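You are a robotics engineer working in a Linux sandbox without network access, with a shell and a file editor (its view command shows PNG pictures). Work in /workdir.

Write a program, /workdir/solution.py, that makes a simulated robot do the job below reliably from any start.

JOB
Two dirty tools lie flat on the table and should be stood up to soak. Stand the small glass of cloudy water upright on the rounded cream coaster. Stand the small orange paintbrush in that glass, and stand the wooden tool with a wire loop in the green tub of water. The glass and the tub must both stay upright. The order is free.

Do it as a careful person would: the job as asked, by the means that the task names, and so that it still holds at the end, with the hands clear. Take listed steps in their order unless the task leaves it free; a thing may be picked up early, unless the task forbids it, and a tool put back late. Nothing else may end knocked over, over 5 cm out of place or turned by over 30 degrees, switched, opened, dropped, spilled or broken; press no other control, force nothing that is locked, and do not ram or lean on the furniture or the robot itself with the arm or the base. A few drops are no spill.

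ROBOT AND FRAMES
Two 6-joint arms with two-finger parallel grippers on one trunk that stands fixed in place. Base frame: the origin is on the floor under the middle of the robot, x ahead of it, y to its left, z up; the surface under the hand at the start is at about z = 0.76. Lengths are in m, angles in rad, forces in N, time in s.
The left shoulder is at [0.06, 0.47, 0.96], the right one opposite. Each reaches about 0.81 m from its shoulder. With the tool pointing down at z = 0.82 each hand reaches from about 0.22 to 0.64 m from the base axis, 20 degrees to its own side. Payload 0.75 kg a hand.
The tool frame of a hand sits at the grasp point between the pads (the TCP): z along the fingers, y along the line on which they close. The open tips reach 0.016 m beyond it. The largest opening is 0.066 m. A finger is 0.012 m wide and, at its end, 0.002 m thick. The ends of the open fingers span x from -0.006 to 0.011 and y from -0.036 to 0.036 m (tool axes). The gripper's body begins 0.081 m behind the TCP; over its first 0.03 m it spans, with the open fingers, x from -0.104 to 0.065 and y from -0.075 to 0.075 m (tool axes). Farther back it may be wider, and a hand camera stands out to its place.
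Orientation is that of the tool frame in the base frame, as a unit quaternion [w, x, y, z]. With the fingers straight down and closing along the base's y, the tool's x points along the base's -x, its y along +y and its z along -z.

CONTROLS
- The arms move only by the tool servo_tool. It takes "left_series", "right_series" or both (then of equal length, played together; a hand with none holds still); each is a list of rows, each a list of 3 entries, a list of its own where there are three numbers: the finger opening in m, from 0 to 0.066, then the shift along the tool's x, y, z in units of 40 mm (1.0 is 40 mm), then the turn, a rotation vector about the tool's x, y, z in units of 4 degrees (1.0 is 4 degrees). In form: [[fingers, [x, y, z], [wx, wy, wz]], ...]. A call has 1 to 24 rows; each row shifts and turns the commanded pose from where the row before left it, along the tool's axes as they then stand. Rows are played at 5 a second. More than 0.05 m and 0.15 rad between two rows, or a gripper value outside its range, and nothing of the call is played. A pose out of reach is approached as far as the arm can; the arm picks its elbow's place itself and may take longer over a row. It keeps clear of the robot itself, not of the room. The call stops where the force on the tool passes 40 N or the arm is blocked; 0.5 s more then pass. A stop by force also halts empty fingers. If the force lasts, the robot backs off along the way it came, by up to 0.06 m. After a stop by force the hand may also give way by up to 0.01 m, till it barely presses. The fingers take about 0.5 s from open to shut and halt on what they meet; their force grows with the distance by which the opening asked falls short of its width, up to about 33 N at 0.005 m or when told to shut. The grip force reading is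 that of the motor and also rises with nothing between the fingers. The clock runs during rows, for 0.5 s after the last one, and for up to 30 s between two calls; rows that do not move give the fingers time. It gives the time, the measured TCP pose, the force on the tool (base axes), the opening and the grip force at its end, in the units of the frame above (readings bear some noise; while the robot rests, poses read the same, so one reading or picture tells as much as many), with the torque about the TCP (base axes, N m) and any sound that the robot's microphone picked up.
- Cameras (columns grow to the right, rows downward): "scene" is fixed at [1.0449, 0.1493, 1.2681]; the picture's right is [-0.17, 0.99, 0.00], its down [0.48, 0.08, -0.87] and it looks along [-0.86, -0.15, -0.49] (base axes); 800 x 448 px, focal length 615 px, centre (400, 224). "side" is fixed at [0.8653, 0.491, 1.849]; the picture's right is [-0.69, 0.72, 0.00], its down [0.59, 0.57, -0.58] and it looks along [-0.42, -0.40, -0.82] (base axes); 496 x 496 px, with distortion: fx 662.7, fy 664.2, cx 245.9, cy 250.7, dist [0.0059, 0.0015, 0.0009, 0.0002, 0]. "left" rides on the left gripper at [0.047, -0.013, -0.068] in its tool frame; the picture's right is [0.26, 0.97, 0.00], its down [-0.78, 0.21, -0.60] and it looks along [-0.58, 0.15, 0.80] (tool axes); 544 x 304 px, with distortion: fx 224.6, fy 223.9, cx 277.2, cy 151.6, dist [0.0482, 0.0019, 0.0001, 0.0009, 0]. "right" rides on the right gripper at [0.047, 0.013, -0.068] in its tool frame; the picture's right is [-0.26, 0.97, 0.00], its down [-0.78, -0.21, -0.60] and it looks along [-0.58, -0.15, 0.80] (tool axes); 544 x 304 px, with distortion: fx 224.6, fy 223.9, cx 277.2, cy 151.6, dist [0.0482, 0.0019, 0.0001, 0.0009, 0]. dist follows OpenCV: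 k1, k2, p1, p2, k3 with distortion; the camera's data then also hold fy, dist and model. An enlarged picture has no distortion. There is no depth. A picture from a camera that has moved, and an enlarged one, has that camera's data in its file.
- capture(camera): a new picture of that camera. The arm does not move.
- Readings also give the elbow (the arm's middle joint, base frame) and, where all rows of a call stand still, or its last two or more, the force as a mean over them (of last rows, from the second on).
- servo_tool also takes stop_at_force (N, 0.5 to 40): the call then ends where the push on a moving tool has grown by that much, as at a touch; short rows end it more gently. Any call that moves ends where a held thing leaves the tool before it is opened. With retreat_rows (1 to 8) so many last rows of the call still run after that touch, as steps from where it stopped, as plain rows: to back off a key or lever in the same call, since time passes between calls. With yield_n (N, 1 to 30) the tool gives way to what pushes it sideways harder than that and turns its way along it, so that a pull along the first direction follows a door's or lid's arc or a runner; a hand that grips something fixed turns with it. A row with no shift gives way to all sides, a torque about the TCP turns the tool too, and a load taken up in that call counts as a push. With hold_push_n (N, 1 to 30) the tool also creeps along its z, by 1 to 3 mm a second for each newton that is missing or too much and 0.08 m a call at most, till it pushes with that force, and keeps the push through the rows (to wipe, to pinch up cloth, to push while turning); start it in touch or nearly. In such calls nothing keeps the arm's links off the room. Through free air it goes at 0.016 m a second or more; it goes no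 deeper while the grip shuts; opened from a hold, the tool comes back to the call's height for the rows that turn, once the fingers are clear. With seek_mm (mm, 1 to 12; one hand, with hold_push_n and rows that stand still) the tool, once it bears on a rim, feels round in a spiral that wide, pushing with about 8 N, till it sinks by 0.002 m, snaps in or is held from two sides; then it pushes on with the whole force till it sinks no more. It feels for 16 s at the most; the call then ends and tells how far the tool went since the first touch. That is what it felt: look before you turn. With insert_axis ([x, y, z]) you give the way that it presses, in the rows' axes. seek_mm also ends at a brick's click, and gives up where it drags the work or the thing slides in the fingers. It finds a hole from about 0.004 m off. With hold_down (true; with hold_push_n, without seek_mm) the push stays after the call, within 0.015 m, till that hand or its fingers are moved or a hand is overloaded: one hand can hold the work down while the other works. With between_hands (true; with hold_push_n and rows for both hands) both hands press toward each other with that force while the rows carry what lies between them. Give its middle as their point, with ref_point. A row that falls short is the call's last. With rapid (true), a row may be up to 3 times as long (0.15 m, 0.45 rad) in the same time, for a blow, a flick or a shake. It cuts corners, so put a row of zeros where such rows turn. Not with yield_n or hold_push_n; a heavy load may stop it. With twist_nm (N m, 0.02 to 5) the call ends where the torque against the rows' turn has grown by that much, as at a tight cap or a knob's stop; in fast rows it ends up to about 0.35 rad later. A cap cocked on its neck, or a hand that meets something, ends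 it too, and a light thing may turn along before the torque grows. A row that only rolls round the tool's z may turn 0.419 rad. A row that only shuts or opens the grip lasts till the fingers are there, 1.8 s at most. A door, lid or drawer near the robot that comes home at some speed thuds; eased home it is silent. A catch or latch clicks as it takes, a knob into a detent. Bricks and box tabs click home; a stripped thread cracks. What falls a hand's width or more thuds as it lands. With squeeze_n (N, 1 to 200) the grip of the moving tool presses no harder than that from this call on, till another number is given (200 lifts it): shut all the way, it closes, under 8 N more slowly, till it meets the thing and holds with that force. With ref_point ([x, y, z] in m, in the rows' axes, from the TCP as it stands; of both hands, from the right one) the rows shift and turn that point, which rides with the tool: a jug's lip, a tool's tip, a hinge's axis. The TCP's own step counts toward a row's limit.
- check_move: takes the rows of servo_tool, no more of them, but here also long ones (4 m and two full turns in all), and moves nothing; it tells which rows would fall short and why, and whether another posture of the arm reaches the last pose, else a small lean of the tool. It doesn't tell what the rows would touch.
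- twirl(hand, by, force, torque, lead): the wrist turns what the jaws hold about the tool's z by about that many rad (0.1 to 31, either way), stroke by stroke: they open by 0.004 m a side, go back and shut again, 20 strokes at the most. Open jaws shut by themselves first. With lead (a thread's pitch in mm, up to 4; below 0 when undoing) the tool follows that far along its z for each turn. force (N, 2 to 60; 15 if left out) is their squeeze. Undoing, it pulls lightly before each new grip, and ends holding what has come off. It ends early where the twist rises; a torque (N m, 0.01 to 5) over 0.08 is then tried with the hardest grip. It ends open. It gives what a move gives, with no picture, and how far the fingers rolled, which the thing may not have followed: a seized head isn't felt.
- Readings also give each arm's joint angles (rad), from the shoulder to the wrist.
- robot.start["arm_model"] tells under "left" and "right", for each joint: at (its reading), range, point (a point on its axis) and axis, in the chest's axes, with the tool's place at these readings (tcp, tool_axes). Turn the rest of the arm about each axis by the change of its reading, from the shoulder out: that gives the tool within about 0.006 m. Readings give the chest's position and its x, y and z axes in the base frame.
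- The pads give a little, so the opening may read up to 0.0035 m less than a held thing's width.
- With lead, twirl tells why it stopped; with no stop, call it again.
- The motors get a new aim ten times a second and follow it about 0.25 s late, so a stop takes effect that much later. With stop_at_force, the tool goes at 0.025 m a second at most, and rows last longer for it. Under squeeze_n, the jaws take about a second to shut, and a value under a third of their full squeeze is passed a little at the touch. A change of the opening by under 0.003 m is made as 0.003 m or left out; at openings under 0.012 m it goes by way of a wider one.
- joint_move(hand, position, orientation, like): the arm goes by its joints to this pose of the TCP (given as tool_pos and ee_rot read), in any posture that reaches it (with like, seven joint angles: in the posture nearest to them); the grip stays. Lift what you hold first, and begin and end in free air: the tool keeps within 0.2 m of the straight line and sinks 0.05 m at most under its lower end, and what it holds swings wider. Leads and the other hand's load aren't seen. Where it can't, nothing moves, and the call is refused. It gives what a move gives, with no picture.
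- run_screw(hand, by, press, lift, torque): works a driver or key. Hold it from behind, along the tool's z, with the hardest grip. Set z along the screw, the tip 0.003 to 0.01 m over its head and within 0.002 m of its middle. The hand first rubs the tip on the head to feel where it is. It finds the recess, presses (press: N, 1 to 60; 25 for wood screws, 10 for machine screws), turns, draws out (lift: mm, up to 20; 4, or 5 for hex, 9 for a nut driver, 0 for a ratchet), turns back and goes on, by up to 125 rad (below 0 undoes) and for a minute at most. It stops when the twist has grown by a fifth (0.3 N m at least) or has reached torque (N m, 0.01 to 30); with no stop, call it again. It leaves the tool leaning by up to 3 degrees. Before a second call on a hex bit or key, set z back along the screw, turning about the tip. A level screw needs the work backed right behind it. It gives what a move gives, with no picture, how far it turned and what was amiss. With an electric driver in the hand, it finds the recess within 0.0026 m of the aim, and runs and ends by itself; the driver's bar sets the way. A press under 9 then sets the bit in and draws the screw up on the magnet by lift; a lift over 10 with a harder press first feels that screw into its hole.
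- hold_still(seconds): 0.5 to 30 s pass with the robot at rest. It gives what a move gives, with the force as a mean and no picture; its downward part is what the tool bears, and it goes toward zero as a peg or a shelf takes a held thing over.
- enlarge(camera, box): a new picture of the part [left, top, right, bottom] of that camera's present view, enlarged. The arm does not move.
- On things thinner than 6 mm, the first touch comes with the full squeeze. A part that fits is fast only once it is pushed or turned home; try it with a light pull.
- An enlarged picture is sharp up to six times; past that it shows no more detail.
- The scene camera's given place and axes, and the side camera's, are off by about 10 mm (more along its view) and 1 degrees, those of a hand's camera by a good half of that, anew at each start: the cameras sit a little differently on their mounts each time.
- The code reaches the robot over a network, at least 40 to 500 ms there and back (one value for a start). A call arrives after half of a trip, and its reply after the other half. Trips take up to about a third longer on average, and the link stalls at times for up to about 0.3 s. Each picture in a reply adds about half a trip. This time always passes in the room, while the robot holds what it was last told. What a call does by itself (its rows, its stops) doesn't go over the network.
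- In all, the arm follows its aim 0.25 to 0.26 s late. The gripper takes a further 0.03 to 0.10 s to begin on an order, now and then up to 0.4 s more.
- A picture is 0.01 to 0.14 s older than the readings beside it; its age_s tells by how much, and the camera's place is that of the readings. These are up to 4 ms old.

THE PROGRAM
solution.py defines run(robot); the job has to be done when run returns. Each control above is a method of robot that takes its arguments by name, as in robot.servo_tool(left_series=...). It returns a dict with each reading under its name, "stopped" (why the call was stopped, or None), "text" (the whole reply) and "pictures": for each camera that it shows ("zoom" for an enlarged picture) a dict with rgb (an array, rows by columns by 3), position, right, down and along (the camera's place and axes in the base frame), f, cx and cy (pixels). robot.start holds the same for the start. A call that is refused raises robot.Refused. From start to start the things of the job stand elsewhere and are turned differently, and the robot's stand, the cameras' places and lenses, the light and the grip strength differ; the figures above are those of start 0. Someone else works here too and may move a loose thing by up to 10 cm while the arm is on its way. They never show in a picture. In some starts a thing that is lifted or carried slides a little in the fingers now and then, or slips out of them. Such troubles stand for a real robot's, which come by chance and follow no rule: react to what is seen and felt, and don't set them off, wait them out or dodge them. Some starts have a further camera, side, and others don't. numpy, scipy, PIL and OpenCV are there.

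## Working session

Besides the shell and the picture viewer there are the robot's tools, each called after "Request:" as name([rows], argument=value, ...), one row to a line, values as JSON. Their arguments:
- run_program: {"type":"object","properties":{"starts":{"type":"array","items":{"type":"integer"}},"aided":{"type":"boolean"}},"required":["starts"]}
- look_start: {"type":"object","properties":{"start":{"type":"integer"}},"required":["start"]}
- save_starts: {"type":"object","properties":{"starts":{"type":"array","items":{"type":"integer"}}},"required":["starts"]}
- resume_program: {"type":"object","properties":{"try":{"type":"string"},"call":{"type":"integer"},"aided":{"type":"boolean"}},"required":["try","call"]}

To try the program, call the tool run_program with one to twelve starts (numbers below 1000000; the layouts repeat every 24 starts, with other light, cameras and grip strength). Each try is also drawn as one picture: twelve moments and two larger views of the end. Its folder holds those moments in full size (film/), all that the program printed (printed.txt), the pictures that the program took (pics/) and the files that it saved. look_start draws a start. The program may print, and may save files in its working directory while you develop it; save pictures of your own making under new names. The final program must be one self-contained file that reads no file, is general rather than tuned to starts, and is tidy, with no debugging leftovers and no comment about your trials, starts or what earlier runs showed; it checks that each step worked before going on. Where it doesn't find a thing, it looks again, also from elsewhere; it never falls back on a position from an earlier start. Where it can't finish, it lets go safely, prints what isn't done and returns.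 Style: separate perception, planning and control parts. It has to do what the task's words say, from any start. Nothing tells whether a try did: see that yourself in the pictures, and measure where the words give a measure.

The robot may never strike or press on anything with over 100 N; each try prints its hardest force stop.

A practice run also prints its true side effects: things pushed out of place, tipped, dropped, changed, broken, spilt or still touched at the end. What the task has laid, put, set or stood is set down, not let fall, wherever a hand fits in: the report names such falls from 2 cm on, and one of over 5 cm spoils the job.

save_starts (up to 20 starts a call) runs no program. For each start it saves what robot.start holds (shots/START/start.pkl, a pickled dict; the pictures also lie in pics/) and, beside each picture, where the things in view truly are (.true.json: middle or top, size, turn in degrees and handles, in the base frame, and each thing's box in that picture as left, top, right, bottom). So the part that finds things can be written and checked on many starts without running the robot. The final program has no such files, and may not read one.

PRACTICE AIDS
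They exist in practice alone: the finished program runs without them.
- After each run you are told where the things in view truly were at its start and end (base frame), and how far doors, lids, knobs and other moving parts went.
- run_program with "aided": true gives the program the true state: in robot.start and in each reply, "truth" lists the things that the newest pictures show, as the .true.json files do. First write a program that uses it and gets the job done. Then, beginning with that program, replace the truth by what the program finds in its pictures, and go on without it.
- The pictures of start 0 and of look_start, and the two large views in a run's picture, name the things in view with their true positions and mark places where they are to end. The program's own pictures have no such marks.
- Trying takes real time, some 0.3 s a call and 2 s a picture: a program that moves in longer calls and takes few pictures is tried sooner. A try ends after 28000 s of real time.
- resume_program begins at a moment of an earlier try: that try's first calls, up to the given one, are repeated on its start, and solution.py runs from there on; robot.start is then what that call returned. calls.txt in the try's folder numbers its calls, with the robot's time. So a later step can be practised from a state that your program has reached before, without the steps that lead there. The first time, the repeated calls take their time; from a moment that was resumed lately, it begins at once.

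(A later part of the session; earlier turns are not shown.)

View /workdir/view/r1.png

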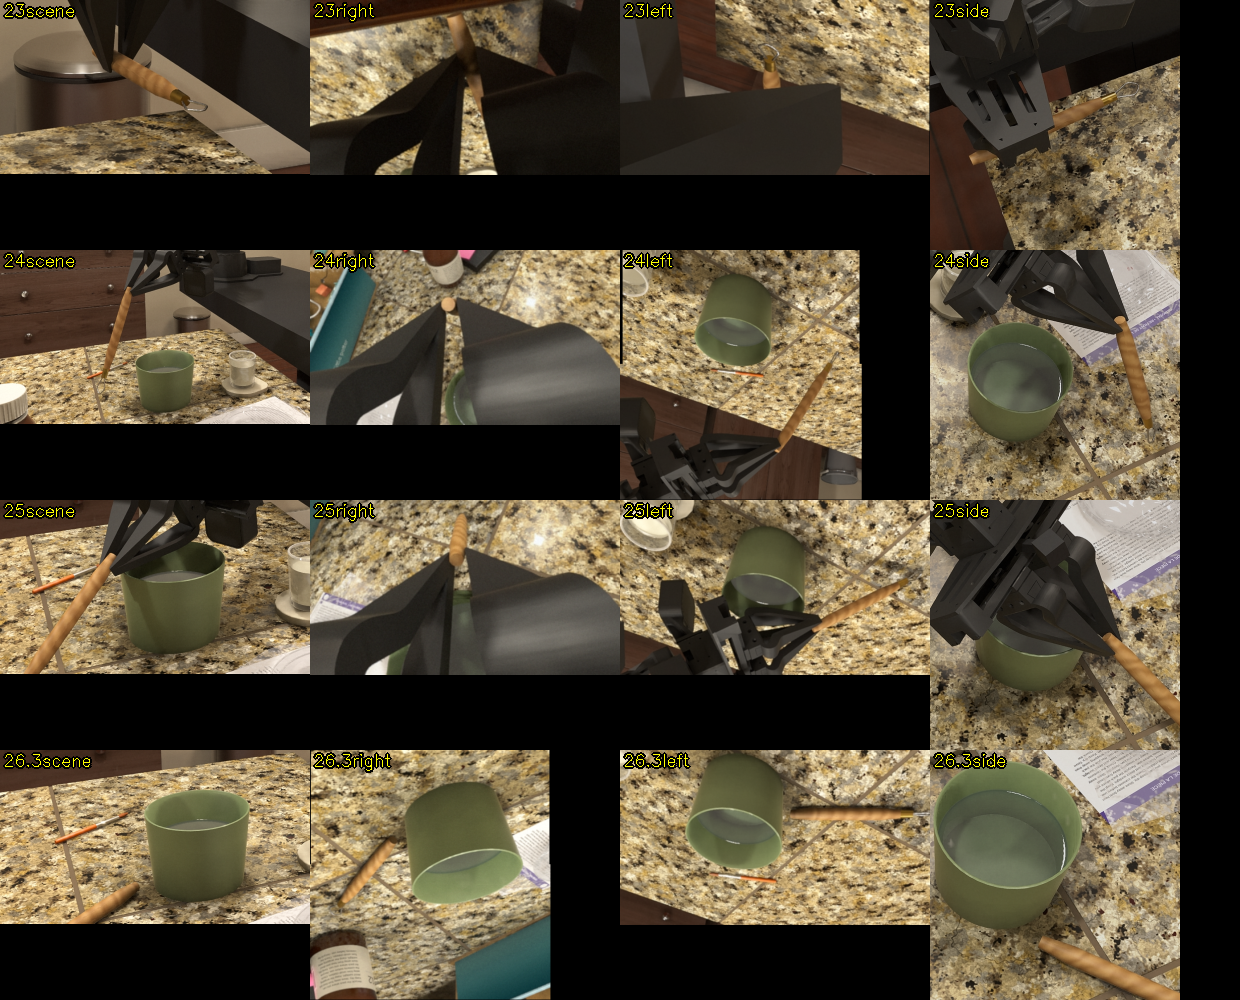

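```bash
cd /workdir/dev; wc -l parts/*; md5sum ../solution.py; cat parts/30_evidence.py parts/32_finding.py
```

```text
   27 parts/00_header.py
  158 parts/10_geometry.py
  103 parts/15_bodies.py
  258 parts/20_pictures.py
   52 parts/30_evidence.py
  198 parts/32_finding.py
   54 parts/35_clutter.py
   44 parts/38_scene.py
  293 parts/50_planning.py
  163 parts/60_control.py
  261 parts/70_job.py
 1611 total
b10458629ecf29700069139a434011d7  ../solution.py
# =============================================================================
# Perception: what each pixel looks like
# =============================================================================

def ramp(values, zero, one):
    return np.clip((values - zero) / (one - zero), 0, 1)


def tints_of(views):
    """The table's colour as each camera renders it, as logarithms."""
    middle = lattice(np.arange(0.28, 0.62, 0.005), np.arange(-0.2, 0.1, 0.005), [TABLE_Z])
    samples = {}
    for view in views:
        spots = view.pixels(middle)
        samples.setdefault(view.camera, []).append(sample(blur(view.image, 0.8), spots)[sample(view.clear, spots) > 0])
    logs = {camera: np.log(np.concatenate(colours) + 6) for camera, colours in samples.items()}
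    return {camera: np.median(log - log.mean(1, keepdims=True), 0) for camera, log in logs.items() if len(log)}


def sample(image, spots):
    """An image's values at pixel positions; zero outside it."""
    flat = np.clip(spots, -9, 3e4).astype(np.float32).reshape(-1, 2)
    rows = np.resize(flat, (len(flat) // 200 + 1, 200, 2))
    values = cv2.remap(image.view(np.uint8) if image.dtype == bool else image, rows, None, cv2.INTER_LINEAR)
    return values.reshape(-1, *image.shape[2:])[:len(flat)].reshape(spots.shape[:-1] + image.shape[2:])


def materials_in(view, tint):
    """For each material, how much every pixel looks like it, from 0 to 255. Colours are
    judged against the table's own, so that light and colour cast drop out."""
    millimetre = max(view.detail / 1000, 1.0)
    colours = blur(view.image, 0.5 * millimetre)
    logs = np.log(colours + 6) - tint
    yellow = logs[..., 1] - logs[..., 2]
    red = logs[..., 0] - logs[..., 1] - 0.4 * yellow
    light = logs.mean(2)
    slope = np.hypot(*np.gradient(light)) * millimetre
    lit = ramp(colours.max(2), 45, 70)
    plain = lit * ramp(abs(red), 0.09, 0.05)
    smooth = plain * ramp(blur(slope, 0.8 * millimetre), 0.05, 0.02)
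    width = 2 * int(2 * millimetre) + 1
    ridge = cv2.morphologyEx(light, cv2.MORPH_TOPHAT, cv2.getStructuringElement(cv2.MORPH_ELLIPSE, (width, width)))
    pale = plain * ramp(yellow, -0.02, -0.12)
    # Glare cuts the red channel off first.
    warm = red + 0.06 * ramp(colours[..., 0], 215, 255)
    materials = {"green": ramp(red, -0.07, -0.14) * ramp(yellow, -0.15, -0.05),
                 "wood": ramp(warm, 0.03, 0.07) * ramp(red, 0.24, 0.17) * ramp(yellow - red, -0.06, 0.03),
                 "orange": ramp(warm, 0.06, 0.16) * ramp(yellow - 0.5 * red, -0.08, 0.04) * lit,
                 "brass": ramp(yellow, 0.15, 0.4) * ramp(abs(red + 0.05), 0.12, 0.06),
                 "pale": pale, "gleam": pale * ramp(ridge, 0.0, 0.15),
                 "smooth": smooth, "cream": smooth * ramp(yellow, 0.0, -0.08)}
    return {name: (255 * likeness * view.filled).astype(np.uint8) for name, likeness in materials.items()}
# =============================================================================
# Perception: finding the things
# =============================================================================

EXPECTED_CERTAINTY = 0.6    # enough where a thing is expected to be; elsewhere it takes 1
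LYING_TOOL_CONTRAST = 0.42


@dataclass(frozen=True)
class Cue:
    """A material shows at some points of a thing and ends before others. The points are
    in millimetres along the thing's axis, to its side and toward the camera."""
    material: str
    weight: float
    inside: np.ndarray
    outside: np.ndarray
    least: float = 0.0      # the contrast, if any, without which a fit doesn't count


@dataclass(frozen=True)
class Looks:
    heart: float            # where along the axis the first cue's material is centred
    covers: tuple           # things that may hide this one or pass for it
    cues: list


def arcs(radii, heights, first=0, last=345):
    """Points round the axis; the angle 0 faces the camera."""
    radius, height, angle = lattice(radii, heights, np.radians(np.arange(first, last + 1, 15))).T
    return np.c_[height, radius * np.sin(angle), radius * np.cos(angle)]


def stripes(alongs, sides=(0,)):
    return lattice(alongs, sides, [0])


LOOKS = {
    TUB: Looks(0.050, (LOOP_TOOL,), [
        Cue("green", 0.6, arcs([43], [60]), arcs([48], [67], 90, 270), 0.5),
        Cue("green", 0.4, arcs([38.5], [6, 30], -90, 90), stripes([10, 25, 40, 55], [-49, 49]))]),
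    COASTER: Looks(0.008, (GLASS, TUB), [
        Cue("cream", 0.6, arcs([24, 30, 32.5], [8]), arcs([42, 46], [8]), 0.47),
        Cue("pale", 0.4, arcs([32, 34.5], [8]), arcs([42, 48], [8]), 0.3)]),
    GLASS: Looks(0.028, (BRUSH,), [
        Cue("smooth", 0.35, arcs([19.5], [11, 20, 29], -45, 45), stripes(range(8, 33, 6), [-21, 21]), 0.3),
        Cue("smooth", 0.15, arcs([15], [35], 90, 270), arcs([21.5], [35], 90, 270)),
        Cue("gleam", 0.5, arcs([21.4], [49.7]), arcs([18, 25], [49.7]), 0.16)]),
    LOOP_TOOL: Looks(0.088, (BRUSH,), [
        Cue("wood", 0.7, stripes(range(48, 133, 12), [-3.5, 0, 3.5]), stripes(range(48, 133, 12), [-8, 8]), 0.45),
        Cue("wood", 0.15, stripes([35, 38, 139, 142]), stripes([26, 29, 146, 149])),
        Cue("brass", 0.2, stripes([23, 26, 29]), stripes([23, 26, 29], [-8, 8]))]),
    BRUSH: Looks(0.064, (LOOP_TOOL,), [
        Cue("orange", 0.45, stripes(range(48, 81, 8), [-1.2, 1.2]), stripes(range(48, 81, 8), [-5, 5]), 0.38),
        Cue("orange", 0.2, stripes([43, 45, 83, 85]), stripes([36, 39, 89, 92])),
        Cue("orange", 0.2, stripes([4, 7, 10]), stripes([4, 7, 10], [-5, 5])),
        Cue("pale", 0.15, stripes(range(16, 39, 4)), stripes(range(16, 39, 8), [-5, 5]))]),
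}


class Finder:
    """Fits one kind of thing to the masked parts of some views."""

    def __init__(self, kind, views, masks):
        self.kind, self.looks, self.views, self.masks = kind, LOOKS[kind], views, masks
        self.maps = [{cue.material: view.materials[cue.material] * mask for cue in self.looks.cues}
                     for view, mask in zip(views, masks)]
        self.random = np.random.default_rng(0)

    def _contrasts(self, bases, axes):
        """The contrast of each cue and how much of it is in sight, summed over the views, for each pose."""
        contrasts, sights = np.zeros((2, len(self.looks.cues), len(bases)))
        for view, maps, mask in zip(self.views, self.maps, self.masks):
            sides = unit(np.cross(axes, view.pose[:3, 3] - bases) + 1e-9)
            frames = np.stack([axes, sides, np.cross(sides, axes)], 1) / 1000
            for index, cue in enumerate(self.looks.cues):
                inside = view.pixels(bases[:, None] + cue.inside @ frames)
                outside = view.pixels(bases[:, None] + cue.outside @ frames)
                likeness = maps[cue.material]
                contrasts[index] += (sample(likeness, inside).mean(1) - sample(likeness, outside).mean(1)) / 255
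                if len(bases) == 1:
                    sights[index] += sample(mask & view.clear, inside).mean(1)
        return contrasts, sights

    def scores(self, bases, axes):
        """How well poses fit; a perfect fit counts about 1 in every view."""
        return [cue.weight for cue in self.looks.cues] @ self._contrasts(bases, axes)[0]

    def certainty(self, thing):
        """At least 1 where the cues show well enough; the less of them is in sight, the more is asked.
        A lying tool is judged as a whole, one that stands in water by its handle."""
        contrasts, sights = self._contrasts(thing.base[None], thing.axis[None])
        shares = contrasts[:, 0] / (sights[:, 0] + 0.4)
        if not thing.is_standing:
            return [cue.weight for cue in self.looks.cues] @ shares / LYING_TOOL_CONTRAST
        return min(share / cue.least for share, cue in zip(shares, self.looks.cues) if cue.least)

    def best_of(self, bases, axes):
        best = np.argmax(self.scores(bases, axes))
        return Thing(self.kind, bases[best], axes[best])

    def refined(self, thing, side, shifts, turns, pivot=None):
        """The best pose near that of `thing`. It may be off by about `shifts` along its
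        axis, along `side` and across both, and swung by about `turns` toward the last two."""
        across = unit(np.cross(thing.axis, side))
        frame = np.array([thing.axis, np.cross(across, thing.axis), across])
        pivot = self.looks.heart if pivot is None else pivot

        def poses(amounts):
            axes = unit(thing.axis + (amounts[:, 3:] * turns) @ frame[1:])
            return thing.at(pivot) + (amounts[:, :3] * shifts) @ frame - pivot * axes, axes

        middle, spread = np.zeros(5), np.full(5, 1.3)
        for count in (900, 400, 300, 200, 200, 200, 200):
            amounts = middle + spread * self.random.normal(size=(count, 5))
            amounts[0] = middle
            merits = self.scores(*poses(amounts)) - 0.004 * (amounts ** 2).sum(1)
            elite = amounts[np.argsort(-merits)[:10]]
            middle, spread = elite.mean(0), 0.4 * spread + 0.8 * elite.std(0)
        bases, axes = poses(middle[None])
        return Thing(self.kind, bases[0], axes[0])

    def likely_hearts(self, low, high, height, count):
        """The places between two corners where the thing's main material shows most."""
        sheet = Sheet.level(low, high, TABLE_Z + height, 0.002)
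        cells, name = sheet.grid(), self.looks.cues[0].material
        seen = sum(sample(maps[name], view.pixels(cells)).astype(np.float32)
                   for view, maps in zip(self.views, self.maps))
        size = 0.6 * self.kind.radius / sheet.step
        blobs = blur(seen, size) - blur(seen, 3 * size)
        peaks = (blobs > 0) & (blobs == ndimage.maximum_filter(blobs, 15))
        return cells[peaks][np.argsort(-blobs[peaks])[:count]]

    def upright(self, heart, level):
        """The best fit of a vessel near `heart` that stands at the height `level`."""
        steps = np.linspace(-0.6, 0.6, 11) * self.kind.radius
        bases = lattice(heart[0] + steps, heart[1] + steps, [level])
        thing = self.best_of(bases, np.tile(UP, (len(bases), 1)))
        return self.refined(thing, [1, 0, 0], (0, 0.003, 0.003), (0, 0))

    def lying(self, heart):
        """The best fits, one each way round, of a tool whose handle lies through `heart`."""
        handle = self.kind.length - self.looks.heart
        angles, slides = lattice(np.radians(np.arange(0, 180, 6)), np.linspace(-handle, handle, 9)).T
        axes = heading(angles)
        thing = self.best_of(heart + (slides - self.looks.heart)[:, None] * axes, axes)
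        fits = []
        for _ in range(2):
            fits.append(self.refined(thing, np.cross(UP, thing.axis), (0.008, 0.002, 0), (0.06, 0)))
            thing = Thing(self.kind, fits[0].at(2 * self.looks.heart), -fits[0].axis)
        return fits

    def standing_in(self, vessel):
        """The best fit of a tool that leans on the rim of a vessel."""
        azimuths, leans = lattice(np.radians(np.arange(0, 360, 6)), np.radians(np.arange(6, 61, 6))).T
        axes = heading(azimuths) * np.sin(leans)[:, None] + UP * np.cos(leans)[:, None]
        depth, radius = vessel.kind.length - vessel.kind.floor, vessel.kind.radius
        outward = radius - WALL - self.kind.radius / np.cos(leans)
        on_rim = vessel.at(vessel.kind.length) + heading(azimuths) * outward[:, None]
        inside = np.minimum(depth / np.cos(leans), 1.7 * radius / np.sin(leans))
        thing = self.best_of(on_rim - inside[:, None] * axes, axes)
        return self.refined(thing, np.cross(UP, thing.axis), (0.005, 0.003, 0.003), (0.1, 0.1))


def find(kind, views, things, anywhere=False):
    """Where the views show a kind of thing, or None. `things` are as last seen. Unless told
    to look anywhere, it looks only near the thing's last place and on or in the others."""
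    looks, last = LOOKS[kind], things.get(kind)
    covers = [padded(things[cover].surface(), 0.001) for cover in looks.covers if cover in things]
    finder = Finder(kind, views, [view.clear & ~view.mask_of(covers) for view in views])
    corners = (AREA_LOW, AREA_HIGH) if anywhere else last.at(looks.heart) + [[-0.04], [0.04]]
    fits = []
    for heart in finder.likely_hearts(*corners, kind.radius if kind in TOOLS else looks.heart, 8 if anywhere else 2):
        fits += finder.lying(heart) if kind in TOOLS else [finder.upright(heart, TABLE_Z)]
    if kind in TOOLS:
        fits += [finder.standing_in(things[vessel]) for vessel in (GLASS, TUB) if vessel in things]
    elif last:
        fits.append(finder.upright(last.base, TABLE_Z))
    if kind is GLASS and COASTER in things:
        fits.append(finder.upright(things[COASTER].base, TABLE_Z + COASTER.length))
    best, best_merit = None, -np.inf
    for fit in fits:
        # It takes less to believe that a thing is still as it was.
        unmoved = bool(last) and np.linalg.norm(fit.base - last.base) < 0.01 and fit.axis @ last.axis > 0.95
        merit = finder.scores(fit.base[None], fit.axis[None])[0] + 0.15 * unmoved
        if merit > best_merit and finder.certainty(fit) > (EXPECTED_CERTAINTY if unmoved else 1):
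            best, best_merit = fit, merit
    return best


def find_in_hand(hold, pose, views):
    """How a held thing sits in the hand at `pose`, having perhaps slid or swung in the jaws; or None."""
    finder, thing = Finder(hold.kind, views, [view.filled for view in views]), hold.carried(pose)
    shifts = (0.005, 0.002, 0.003) if hold.kind is GLASS else (0.008, 0.0025, 0.003)
    turns = (0.015, 0.08) if hold.kind is GLASS else (0.05, 0.15)
    for _ in range(2):
        between_pads = (carry(pose, FINGERTIP / 2 * UP) - thing.base) @ thing.axis
        thing = finder.refined(thing, pose[:3, 1], shifts, turns, between_pads)
    return thing.carried(np.linalg.inv(pose)) if finder.certainty(thing) > EXPECTED_CERTAINTY else None
```

```bash
cd /workdir/dev; cat parts/38_scene.py parts/70_job.py
```

```text
class Scene:
    """The things as last seen, which of them have been missed since, and the clutter round them."""

    def __init__(self, views):
        self.tints = tints_of(views)
        self.things, self.lost = {}, set()
        self.update(KINDS, views, anywhere=True)
        self.clutter = Clutter(views, self.things.values())

    def _read(self, views):
        """The views of cameras whose colours are known, with their materials worked out."""
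        views = [view for view in views if view.camera in self.tints]
        for view in views:
            view.materials = view.materials or materials_in(view, self.tints[view.camera])
        return views

    def update(self, kinds, views, anywhere=False):
        """Finds things in the views, near their last places or anywhere."""
        for kind in sorted(kinds, key=KINDS.index):
            thing = find(kind, self._read(views), self.things, anywhere) if views else None
            if thing:
                self.things[kind] = thing
                self.lost.discard(kind)
            else:
                self.lost.add(kind)

    def measure_hold(self, hold, pose, views):
        """How a thing now sits in the hand at `pose`; as before, if the views don't show it."""
        hold = find_in_hand(hold, pose, self._read(views)) or hold
        self.things[hold.kind] = hold.carried(pose)
        return hold

    def is_over_goal(self, kind):
        """Whether a thing, as last seen, stands on or in its goal."""
        thing, goal = self.things[kind], self.things[GOALS[kind]]
        off_middle = np.linalg.norm((thing.at(kind.length / 4) - goal.base)[:2])
        return thing.is_standing and off_middle < (0.012 if kind is GLASS else goal.kind.radius)

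    def is_known(self, kind):
        """Whether a thing and its goal were both found when last looked for."""
        return not self.lost & {kind, GOALS[kind]}

    def left_to_do(self):
        return [kind for kind in GOALS if not (self.is_known(kind) and self.is_over_goal(kind))]
# =============================================================================
# The job
# =============================================================================

class Job:
    """Looks, plans and moves one thing at a time until everything is at its goal."""

    # Between them, these show all of the table from many sides and turn every joint.
    LOOKOUTS = [(0.28, 0.10, 1.02, 10, -14), (0.41, 0.10, 1.02, 25, -5), (0.50, 0.10, 0.99, -20, 18),
                (0.46, 0.12, 0.98, -120, 12), (0.44, 0.14, 1.00, -175, -15), (0.30, 0.08, 0.99, -85, -8),
                (0.36, 0.20, 0.98, -55, 28)]
    TABLE = lattice(np.linspace(0.2, 0.74, 19), np.linspace(-0.38, 0.32, 24), [TABLE_Z])
    MOST_MOVES = 14

    def __init__(self, robot):
        self.rig = Rig(robot)
        self.arms, self.cameras = self.rig.arms, list(self.rig.lenses)
        self.scene, self.hold = None, None

    def run(self):
        try:
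            self.survey()
            for _ in range(self.MOST_MOVES):
                choice = self.choose()
                if choice is None:
                    break
                self.move(*choice)
        except Setback as setback:
            print(f"Giving up: {setback}.")
        for kind in self.scene.left_to_do() if self.scene else GOALS:
            print(f"Not done: the {kind.name} was not seen standing on or in the {GOALS[kind].name}.")

    def move(self, visit, relayed):
        """Takes one thing a stage toward its goal, and looks at the outcome."""
        try:
            self.take(visit)
            self.leave(visit.side, relayed)
        except Setback as setback:
            print(f"Trying again: {setback}.")
            self.let_go(visit.side)
        self.go_home(visit.side)
        self.check()

    # ----- knowing where things are

    def survey(self):
        """Calibrates the robot on the table and finds the things and the clutter."""
        for side, arm in self.arms.items():
            arm.follow([HOMES[side]], opening=WIDE_OPEN)
            arm.rest()
        for shift in ([0, 0, 0], [-0.02, 0.02, 0.01], [0.01, -0.02, -0.01]):
            views = self.rig.look([camera for camera in self.rig.lenses if camera not in SIDES], self.TABLE, 1700)
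            for side, arm in self.arms.items():
                for lookout in self.LOOKOUTS:
                    arm.follow([shifted(stance_of(side, *lookout), shift)])
                    arm.rest()
                    views += self.rig.look([side], self.TABLE, 1200)
                arm.follow([HOMES[side]])
                arm.rest()
            agreeing = self.rig.calibration.fit(views)
            if all(agreeing.count(side) > len(self.LOOKOUTS) / 2 for side in SIDES):
                self.cameras = [camera for camera in self.rig.lenses if camera in agreeing]
                self.scene = Scene([view for view in views if view.camera in self.cameras])
                if not self.scene.lost:
                    return
        if not self.scene:
            raise Setback("the cameras could not be calibrated")

    def glance(self, things):
        """Close views of the places of some things, from every camera."""
        points = padded(np.concatenate([thing.surface() for thing in things]), 0.025)
        return self.rig.look(self.cameras, points, 1800)

    def check(self):
        """Looks whether the things are where they should be, and searches for those that aren't."""
        for kind in sorted(self.scene.things, key=KINDS.index):
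            self.scene.update([kind], self.glance([self.scene.things[kind]]))
        self.search(SIDES)

    def search(self, free_sides):
        """Looks all over the table for what is lost: from where the cameras are, and
        then from the lookouts of the hands that are free."""
        if not self.scene.lost:
            return
        views = self.rig.look(self.cameras, self.TABLE, 1400)
        self.scene.update(self.scene.lost, views, anywhere=True)
        for side in free_sides:
            if self.scene.lost:
                for lookout in self.LOOKOUTS:
                    with suppress(Setback):
                        self.travel(side, stance_of(side, *lookout), WIDE_OPEN)
                        views += self.rig.look([side], self.TABLE, 1200)
                self.go_home(side)
                self.scene.update(self.scene.lost, views, anywhere=True)

    def is_holding(self, side):
        """Whether the jaws stand as wide as the thing that they should hold."""
        radius = self.hold.kind.radius if self.hold else np.inf
        return 0.6 * radius < self.arms[side].width < 2 * radius + 0.005

    def feel(self, side):
        if not self.is_holding(side):
            raise Setback(f"the {self.hold.kind.name} is not in the {side} hand")

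    def watch_hold(self, side, kinds=()):
        """Measures how the held thing sits in the hand, and where some other things are."""
        self.feel(side)
        pose = self.arms[side].pose
        views = self.glance([self.hold.carried(pose)] + [self.scene.things[kind] for kind in kinds])
        self.hold = self.scene.measure_hold(self.hold, pose, views)
        self.scene.update(kinds, views)

    # ----- deciding

    def planner(self):
        stances = {side: arm.stance for side, arm in self.arms.items()}
        return Planner(self.rig.kinematics, self.scene.clutter, self.scene.things, stances)

    def choose(self):
        """The next pick: the glass before the tools, the easier tool first."""
        choices = []
        for kind in filter(self.scene.is_known, self.scene.left_to_do()):
            if kind in TOOLS and self.scene.things[kind].is_standing:
                continue
            visit, relayed = self.planner().transfer(kind)
            if visit and kind is GLASS:
                return visit, relayed
            if visit:
                choices.append((visit, relayed))
        return min(choices, key=lambda choice: choice[0].cost, default=None)

    # ----- moving

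    def travel(self, side, goal, opening, hold=None, short=0.0):
        """Goes by a clear route to a stance, or until it is `short` of it."""
        arm = self.arms[side]
        route = self.planner().route(side, goal, arm.width if hold else opening, hold)
        if route is None:
            raise Setback(f"no clear way for the {side} arm")
        route = route[:1 + np.argmax(np.linalg.norm(route[:, :3] - goal[:3], axis=1) <= short)]
        arm.follow(route, pace=0.45 if hold and hold.kind is GLASS else 0.9, opening=opening)
        arm.rest()

    def go_home(self, side):
        arm, home = self.arms[side], HOMES[side]
        route = self.planner().route(side, home, arm.opening)
        arm.follow([shifted(arm.stance, 0.1 * UP), home] if route is None else route)
        arm.grip(WIDE_OPEN, steps=1)
        arm.rest()

    def take(self, visit):
        """Picks a thing up."""
        side, kind, arm = visit.side, visit.hold.kind, self.arms[visit.side]
        self.travel(side, visit.stances[0], opening_for(kind))
        visit = self.aim_again(visit)
        before, at, _ = visit.stances
        arm.follow([at + (before - at) * (0.65 if kind is GLASS else 0.35)], pace=0.4)
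        arm.rest()
        visit = self.aim_again(visit)
        _, at, raised = visit.stances
        if kind is GLASS:
            arm.follow([at], pace=0.4)
            arm.settle(at)
        else:
            arm.touch_down(at)
        self.hold = visit.hold
        arm.grip(0.0, steps=6)
        self.feel(side)
        arm.follow([raised], pace=0.3)
        arm.settle(raised, 0.005)
        self.watch_hold(side)

    def aim_again(self, visit):
        """The same pick, aimed at where the thing is now seen."""
        kind = visit.hold.kind
        self.scene.update([kind], self.glance([self.scene.things[kind]]))
        again = self.planner().pick(visit.side, visit.hold, visit)
        if kind in self.scene.lost or np.isinf(again.cost) or effort(visit.stances[1], again.stances[1]) > 0.015:
            raise Setback(f"the {kind.name} is not where it was")
        return again

    def leave(self, side, on_table):
        """Brings the held thing to its goal, or to a stop on the table, and lets go."""
        arm = self.arms[side]
        for _ in range(3):
            above, at, after = self.line_up(side, on_table)
            if self.lower(side, at, on_table):
                self.release(side)
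                arm.follow([after], pace=0.4)
                return
            arm.follow([above], pace=0.3)
        raise Setback(f"the {self.hold.kind.name} does not go into its place")

    def line_up(self, side, on_table):
        """Carries the held thing to over its place, as both are seen from there.
        Gives the stances for leaving it."""
        kind, arm, visit, arrived = self.hold.kind, self.arms[side], None, False
        for _ in range(7):
            plan = self.planner().set_down if on_table else self.planner().delivery
            last, visit = visit, plan(side, self.hold, visit)
            if np.isinf(visit.cost):
                raise Setback(f"no place for the {kind.name}")
            if arrived and effort(last.stances[0], visit.stances[0]) < 0.02:
                arm.follow(visit.stances[:1], pace=0.3)
                arm.settle(visit.stances[0])
                return visit.stances
            # The glass stops short for a look: had it slid down in the jaws, it would sweep the coaster away.
            arrived = bool(last) or kind is not GLASS or on_table
            self.travel(side, visit.stances[0], 0.0, self.hold, short=0.0 if arrived else 0.1)
            self.watch_hold(side, [] if on_table else [GOALS[kind]])
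            if not on_table and not self.scene.is_known(kind):
                self.search([other(side)])
                # A coaster that shows nowhere else is hidden under the glass.
                if kind in TOOLS and not self.scene.is_known(kind):
                    raise Setback(f"the {GOALS[kind].name} is not to be seen")
        raise Setback(f"the {kind.name} does not line up with its place")

    def lower(self, side, stance, on_table):
        """Lowers the held thing into its place. Tells whether it may be let go there."""
        kind, arm = self.hold.kind, self.arms[side]
        try:
            if on_table or kind is GLASS:
                arm.touch_down(stance)
                return True
            arm.follow([stance], pace=0.25)
            arm.settle(stance)
        except Setback:
            self.feel(side)
            return False
        self.watch_hold(side, [GOALS[kind]])
        self.search([])
        return self.scene.is_over_goal(kind)

    def release(self, side):
        arm, kind = self.arms[side], self.hold.kind
        self.scene.things[kind], self.hold = self.hold.carried(arm.pose), None
        arm.grip(opening_for(kind), steps=5)

    def let_go(self, side):
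        """Sets down what the hand still holds, if need be right where it is, and draws the open hand back."""
        arm = self.arms[side]
        if self.is_holding(side):
            try:
                arm.follow([shifted(arm.stance, 0.03 * UP)], pace=0.3)
                return self.leave(side, on_table=True)
            except Setback:
                if self.is_holding(side):
                    self.lower_in_place(side)
        if self.hold:
            self.release(side)
        arm.follow([shifted(arm.stance, -Planner.BACK_OFF * arm.pose[:3, 2])], pace=0.5)

    def lower_in_place(self, side):
        arm = self.arms[side]
        lowest = carry(arm.pose, np.concatenate([self.hold.surface(), *finger_points(arm.width, 0.02)]))[:, 2].min()
        with suppress(Setback):
            arm.touch_down(shifted(arm.stance, (TABLE_Z - lowest) * UP))


def run(robot):
    Job(robot).run()
```

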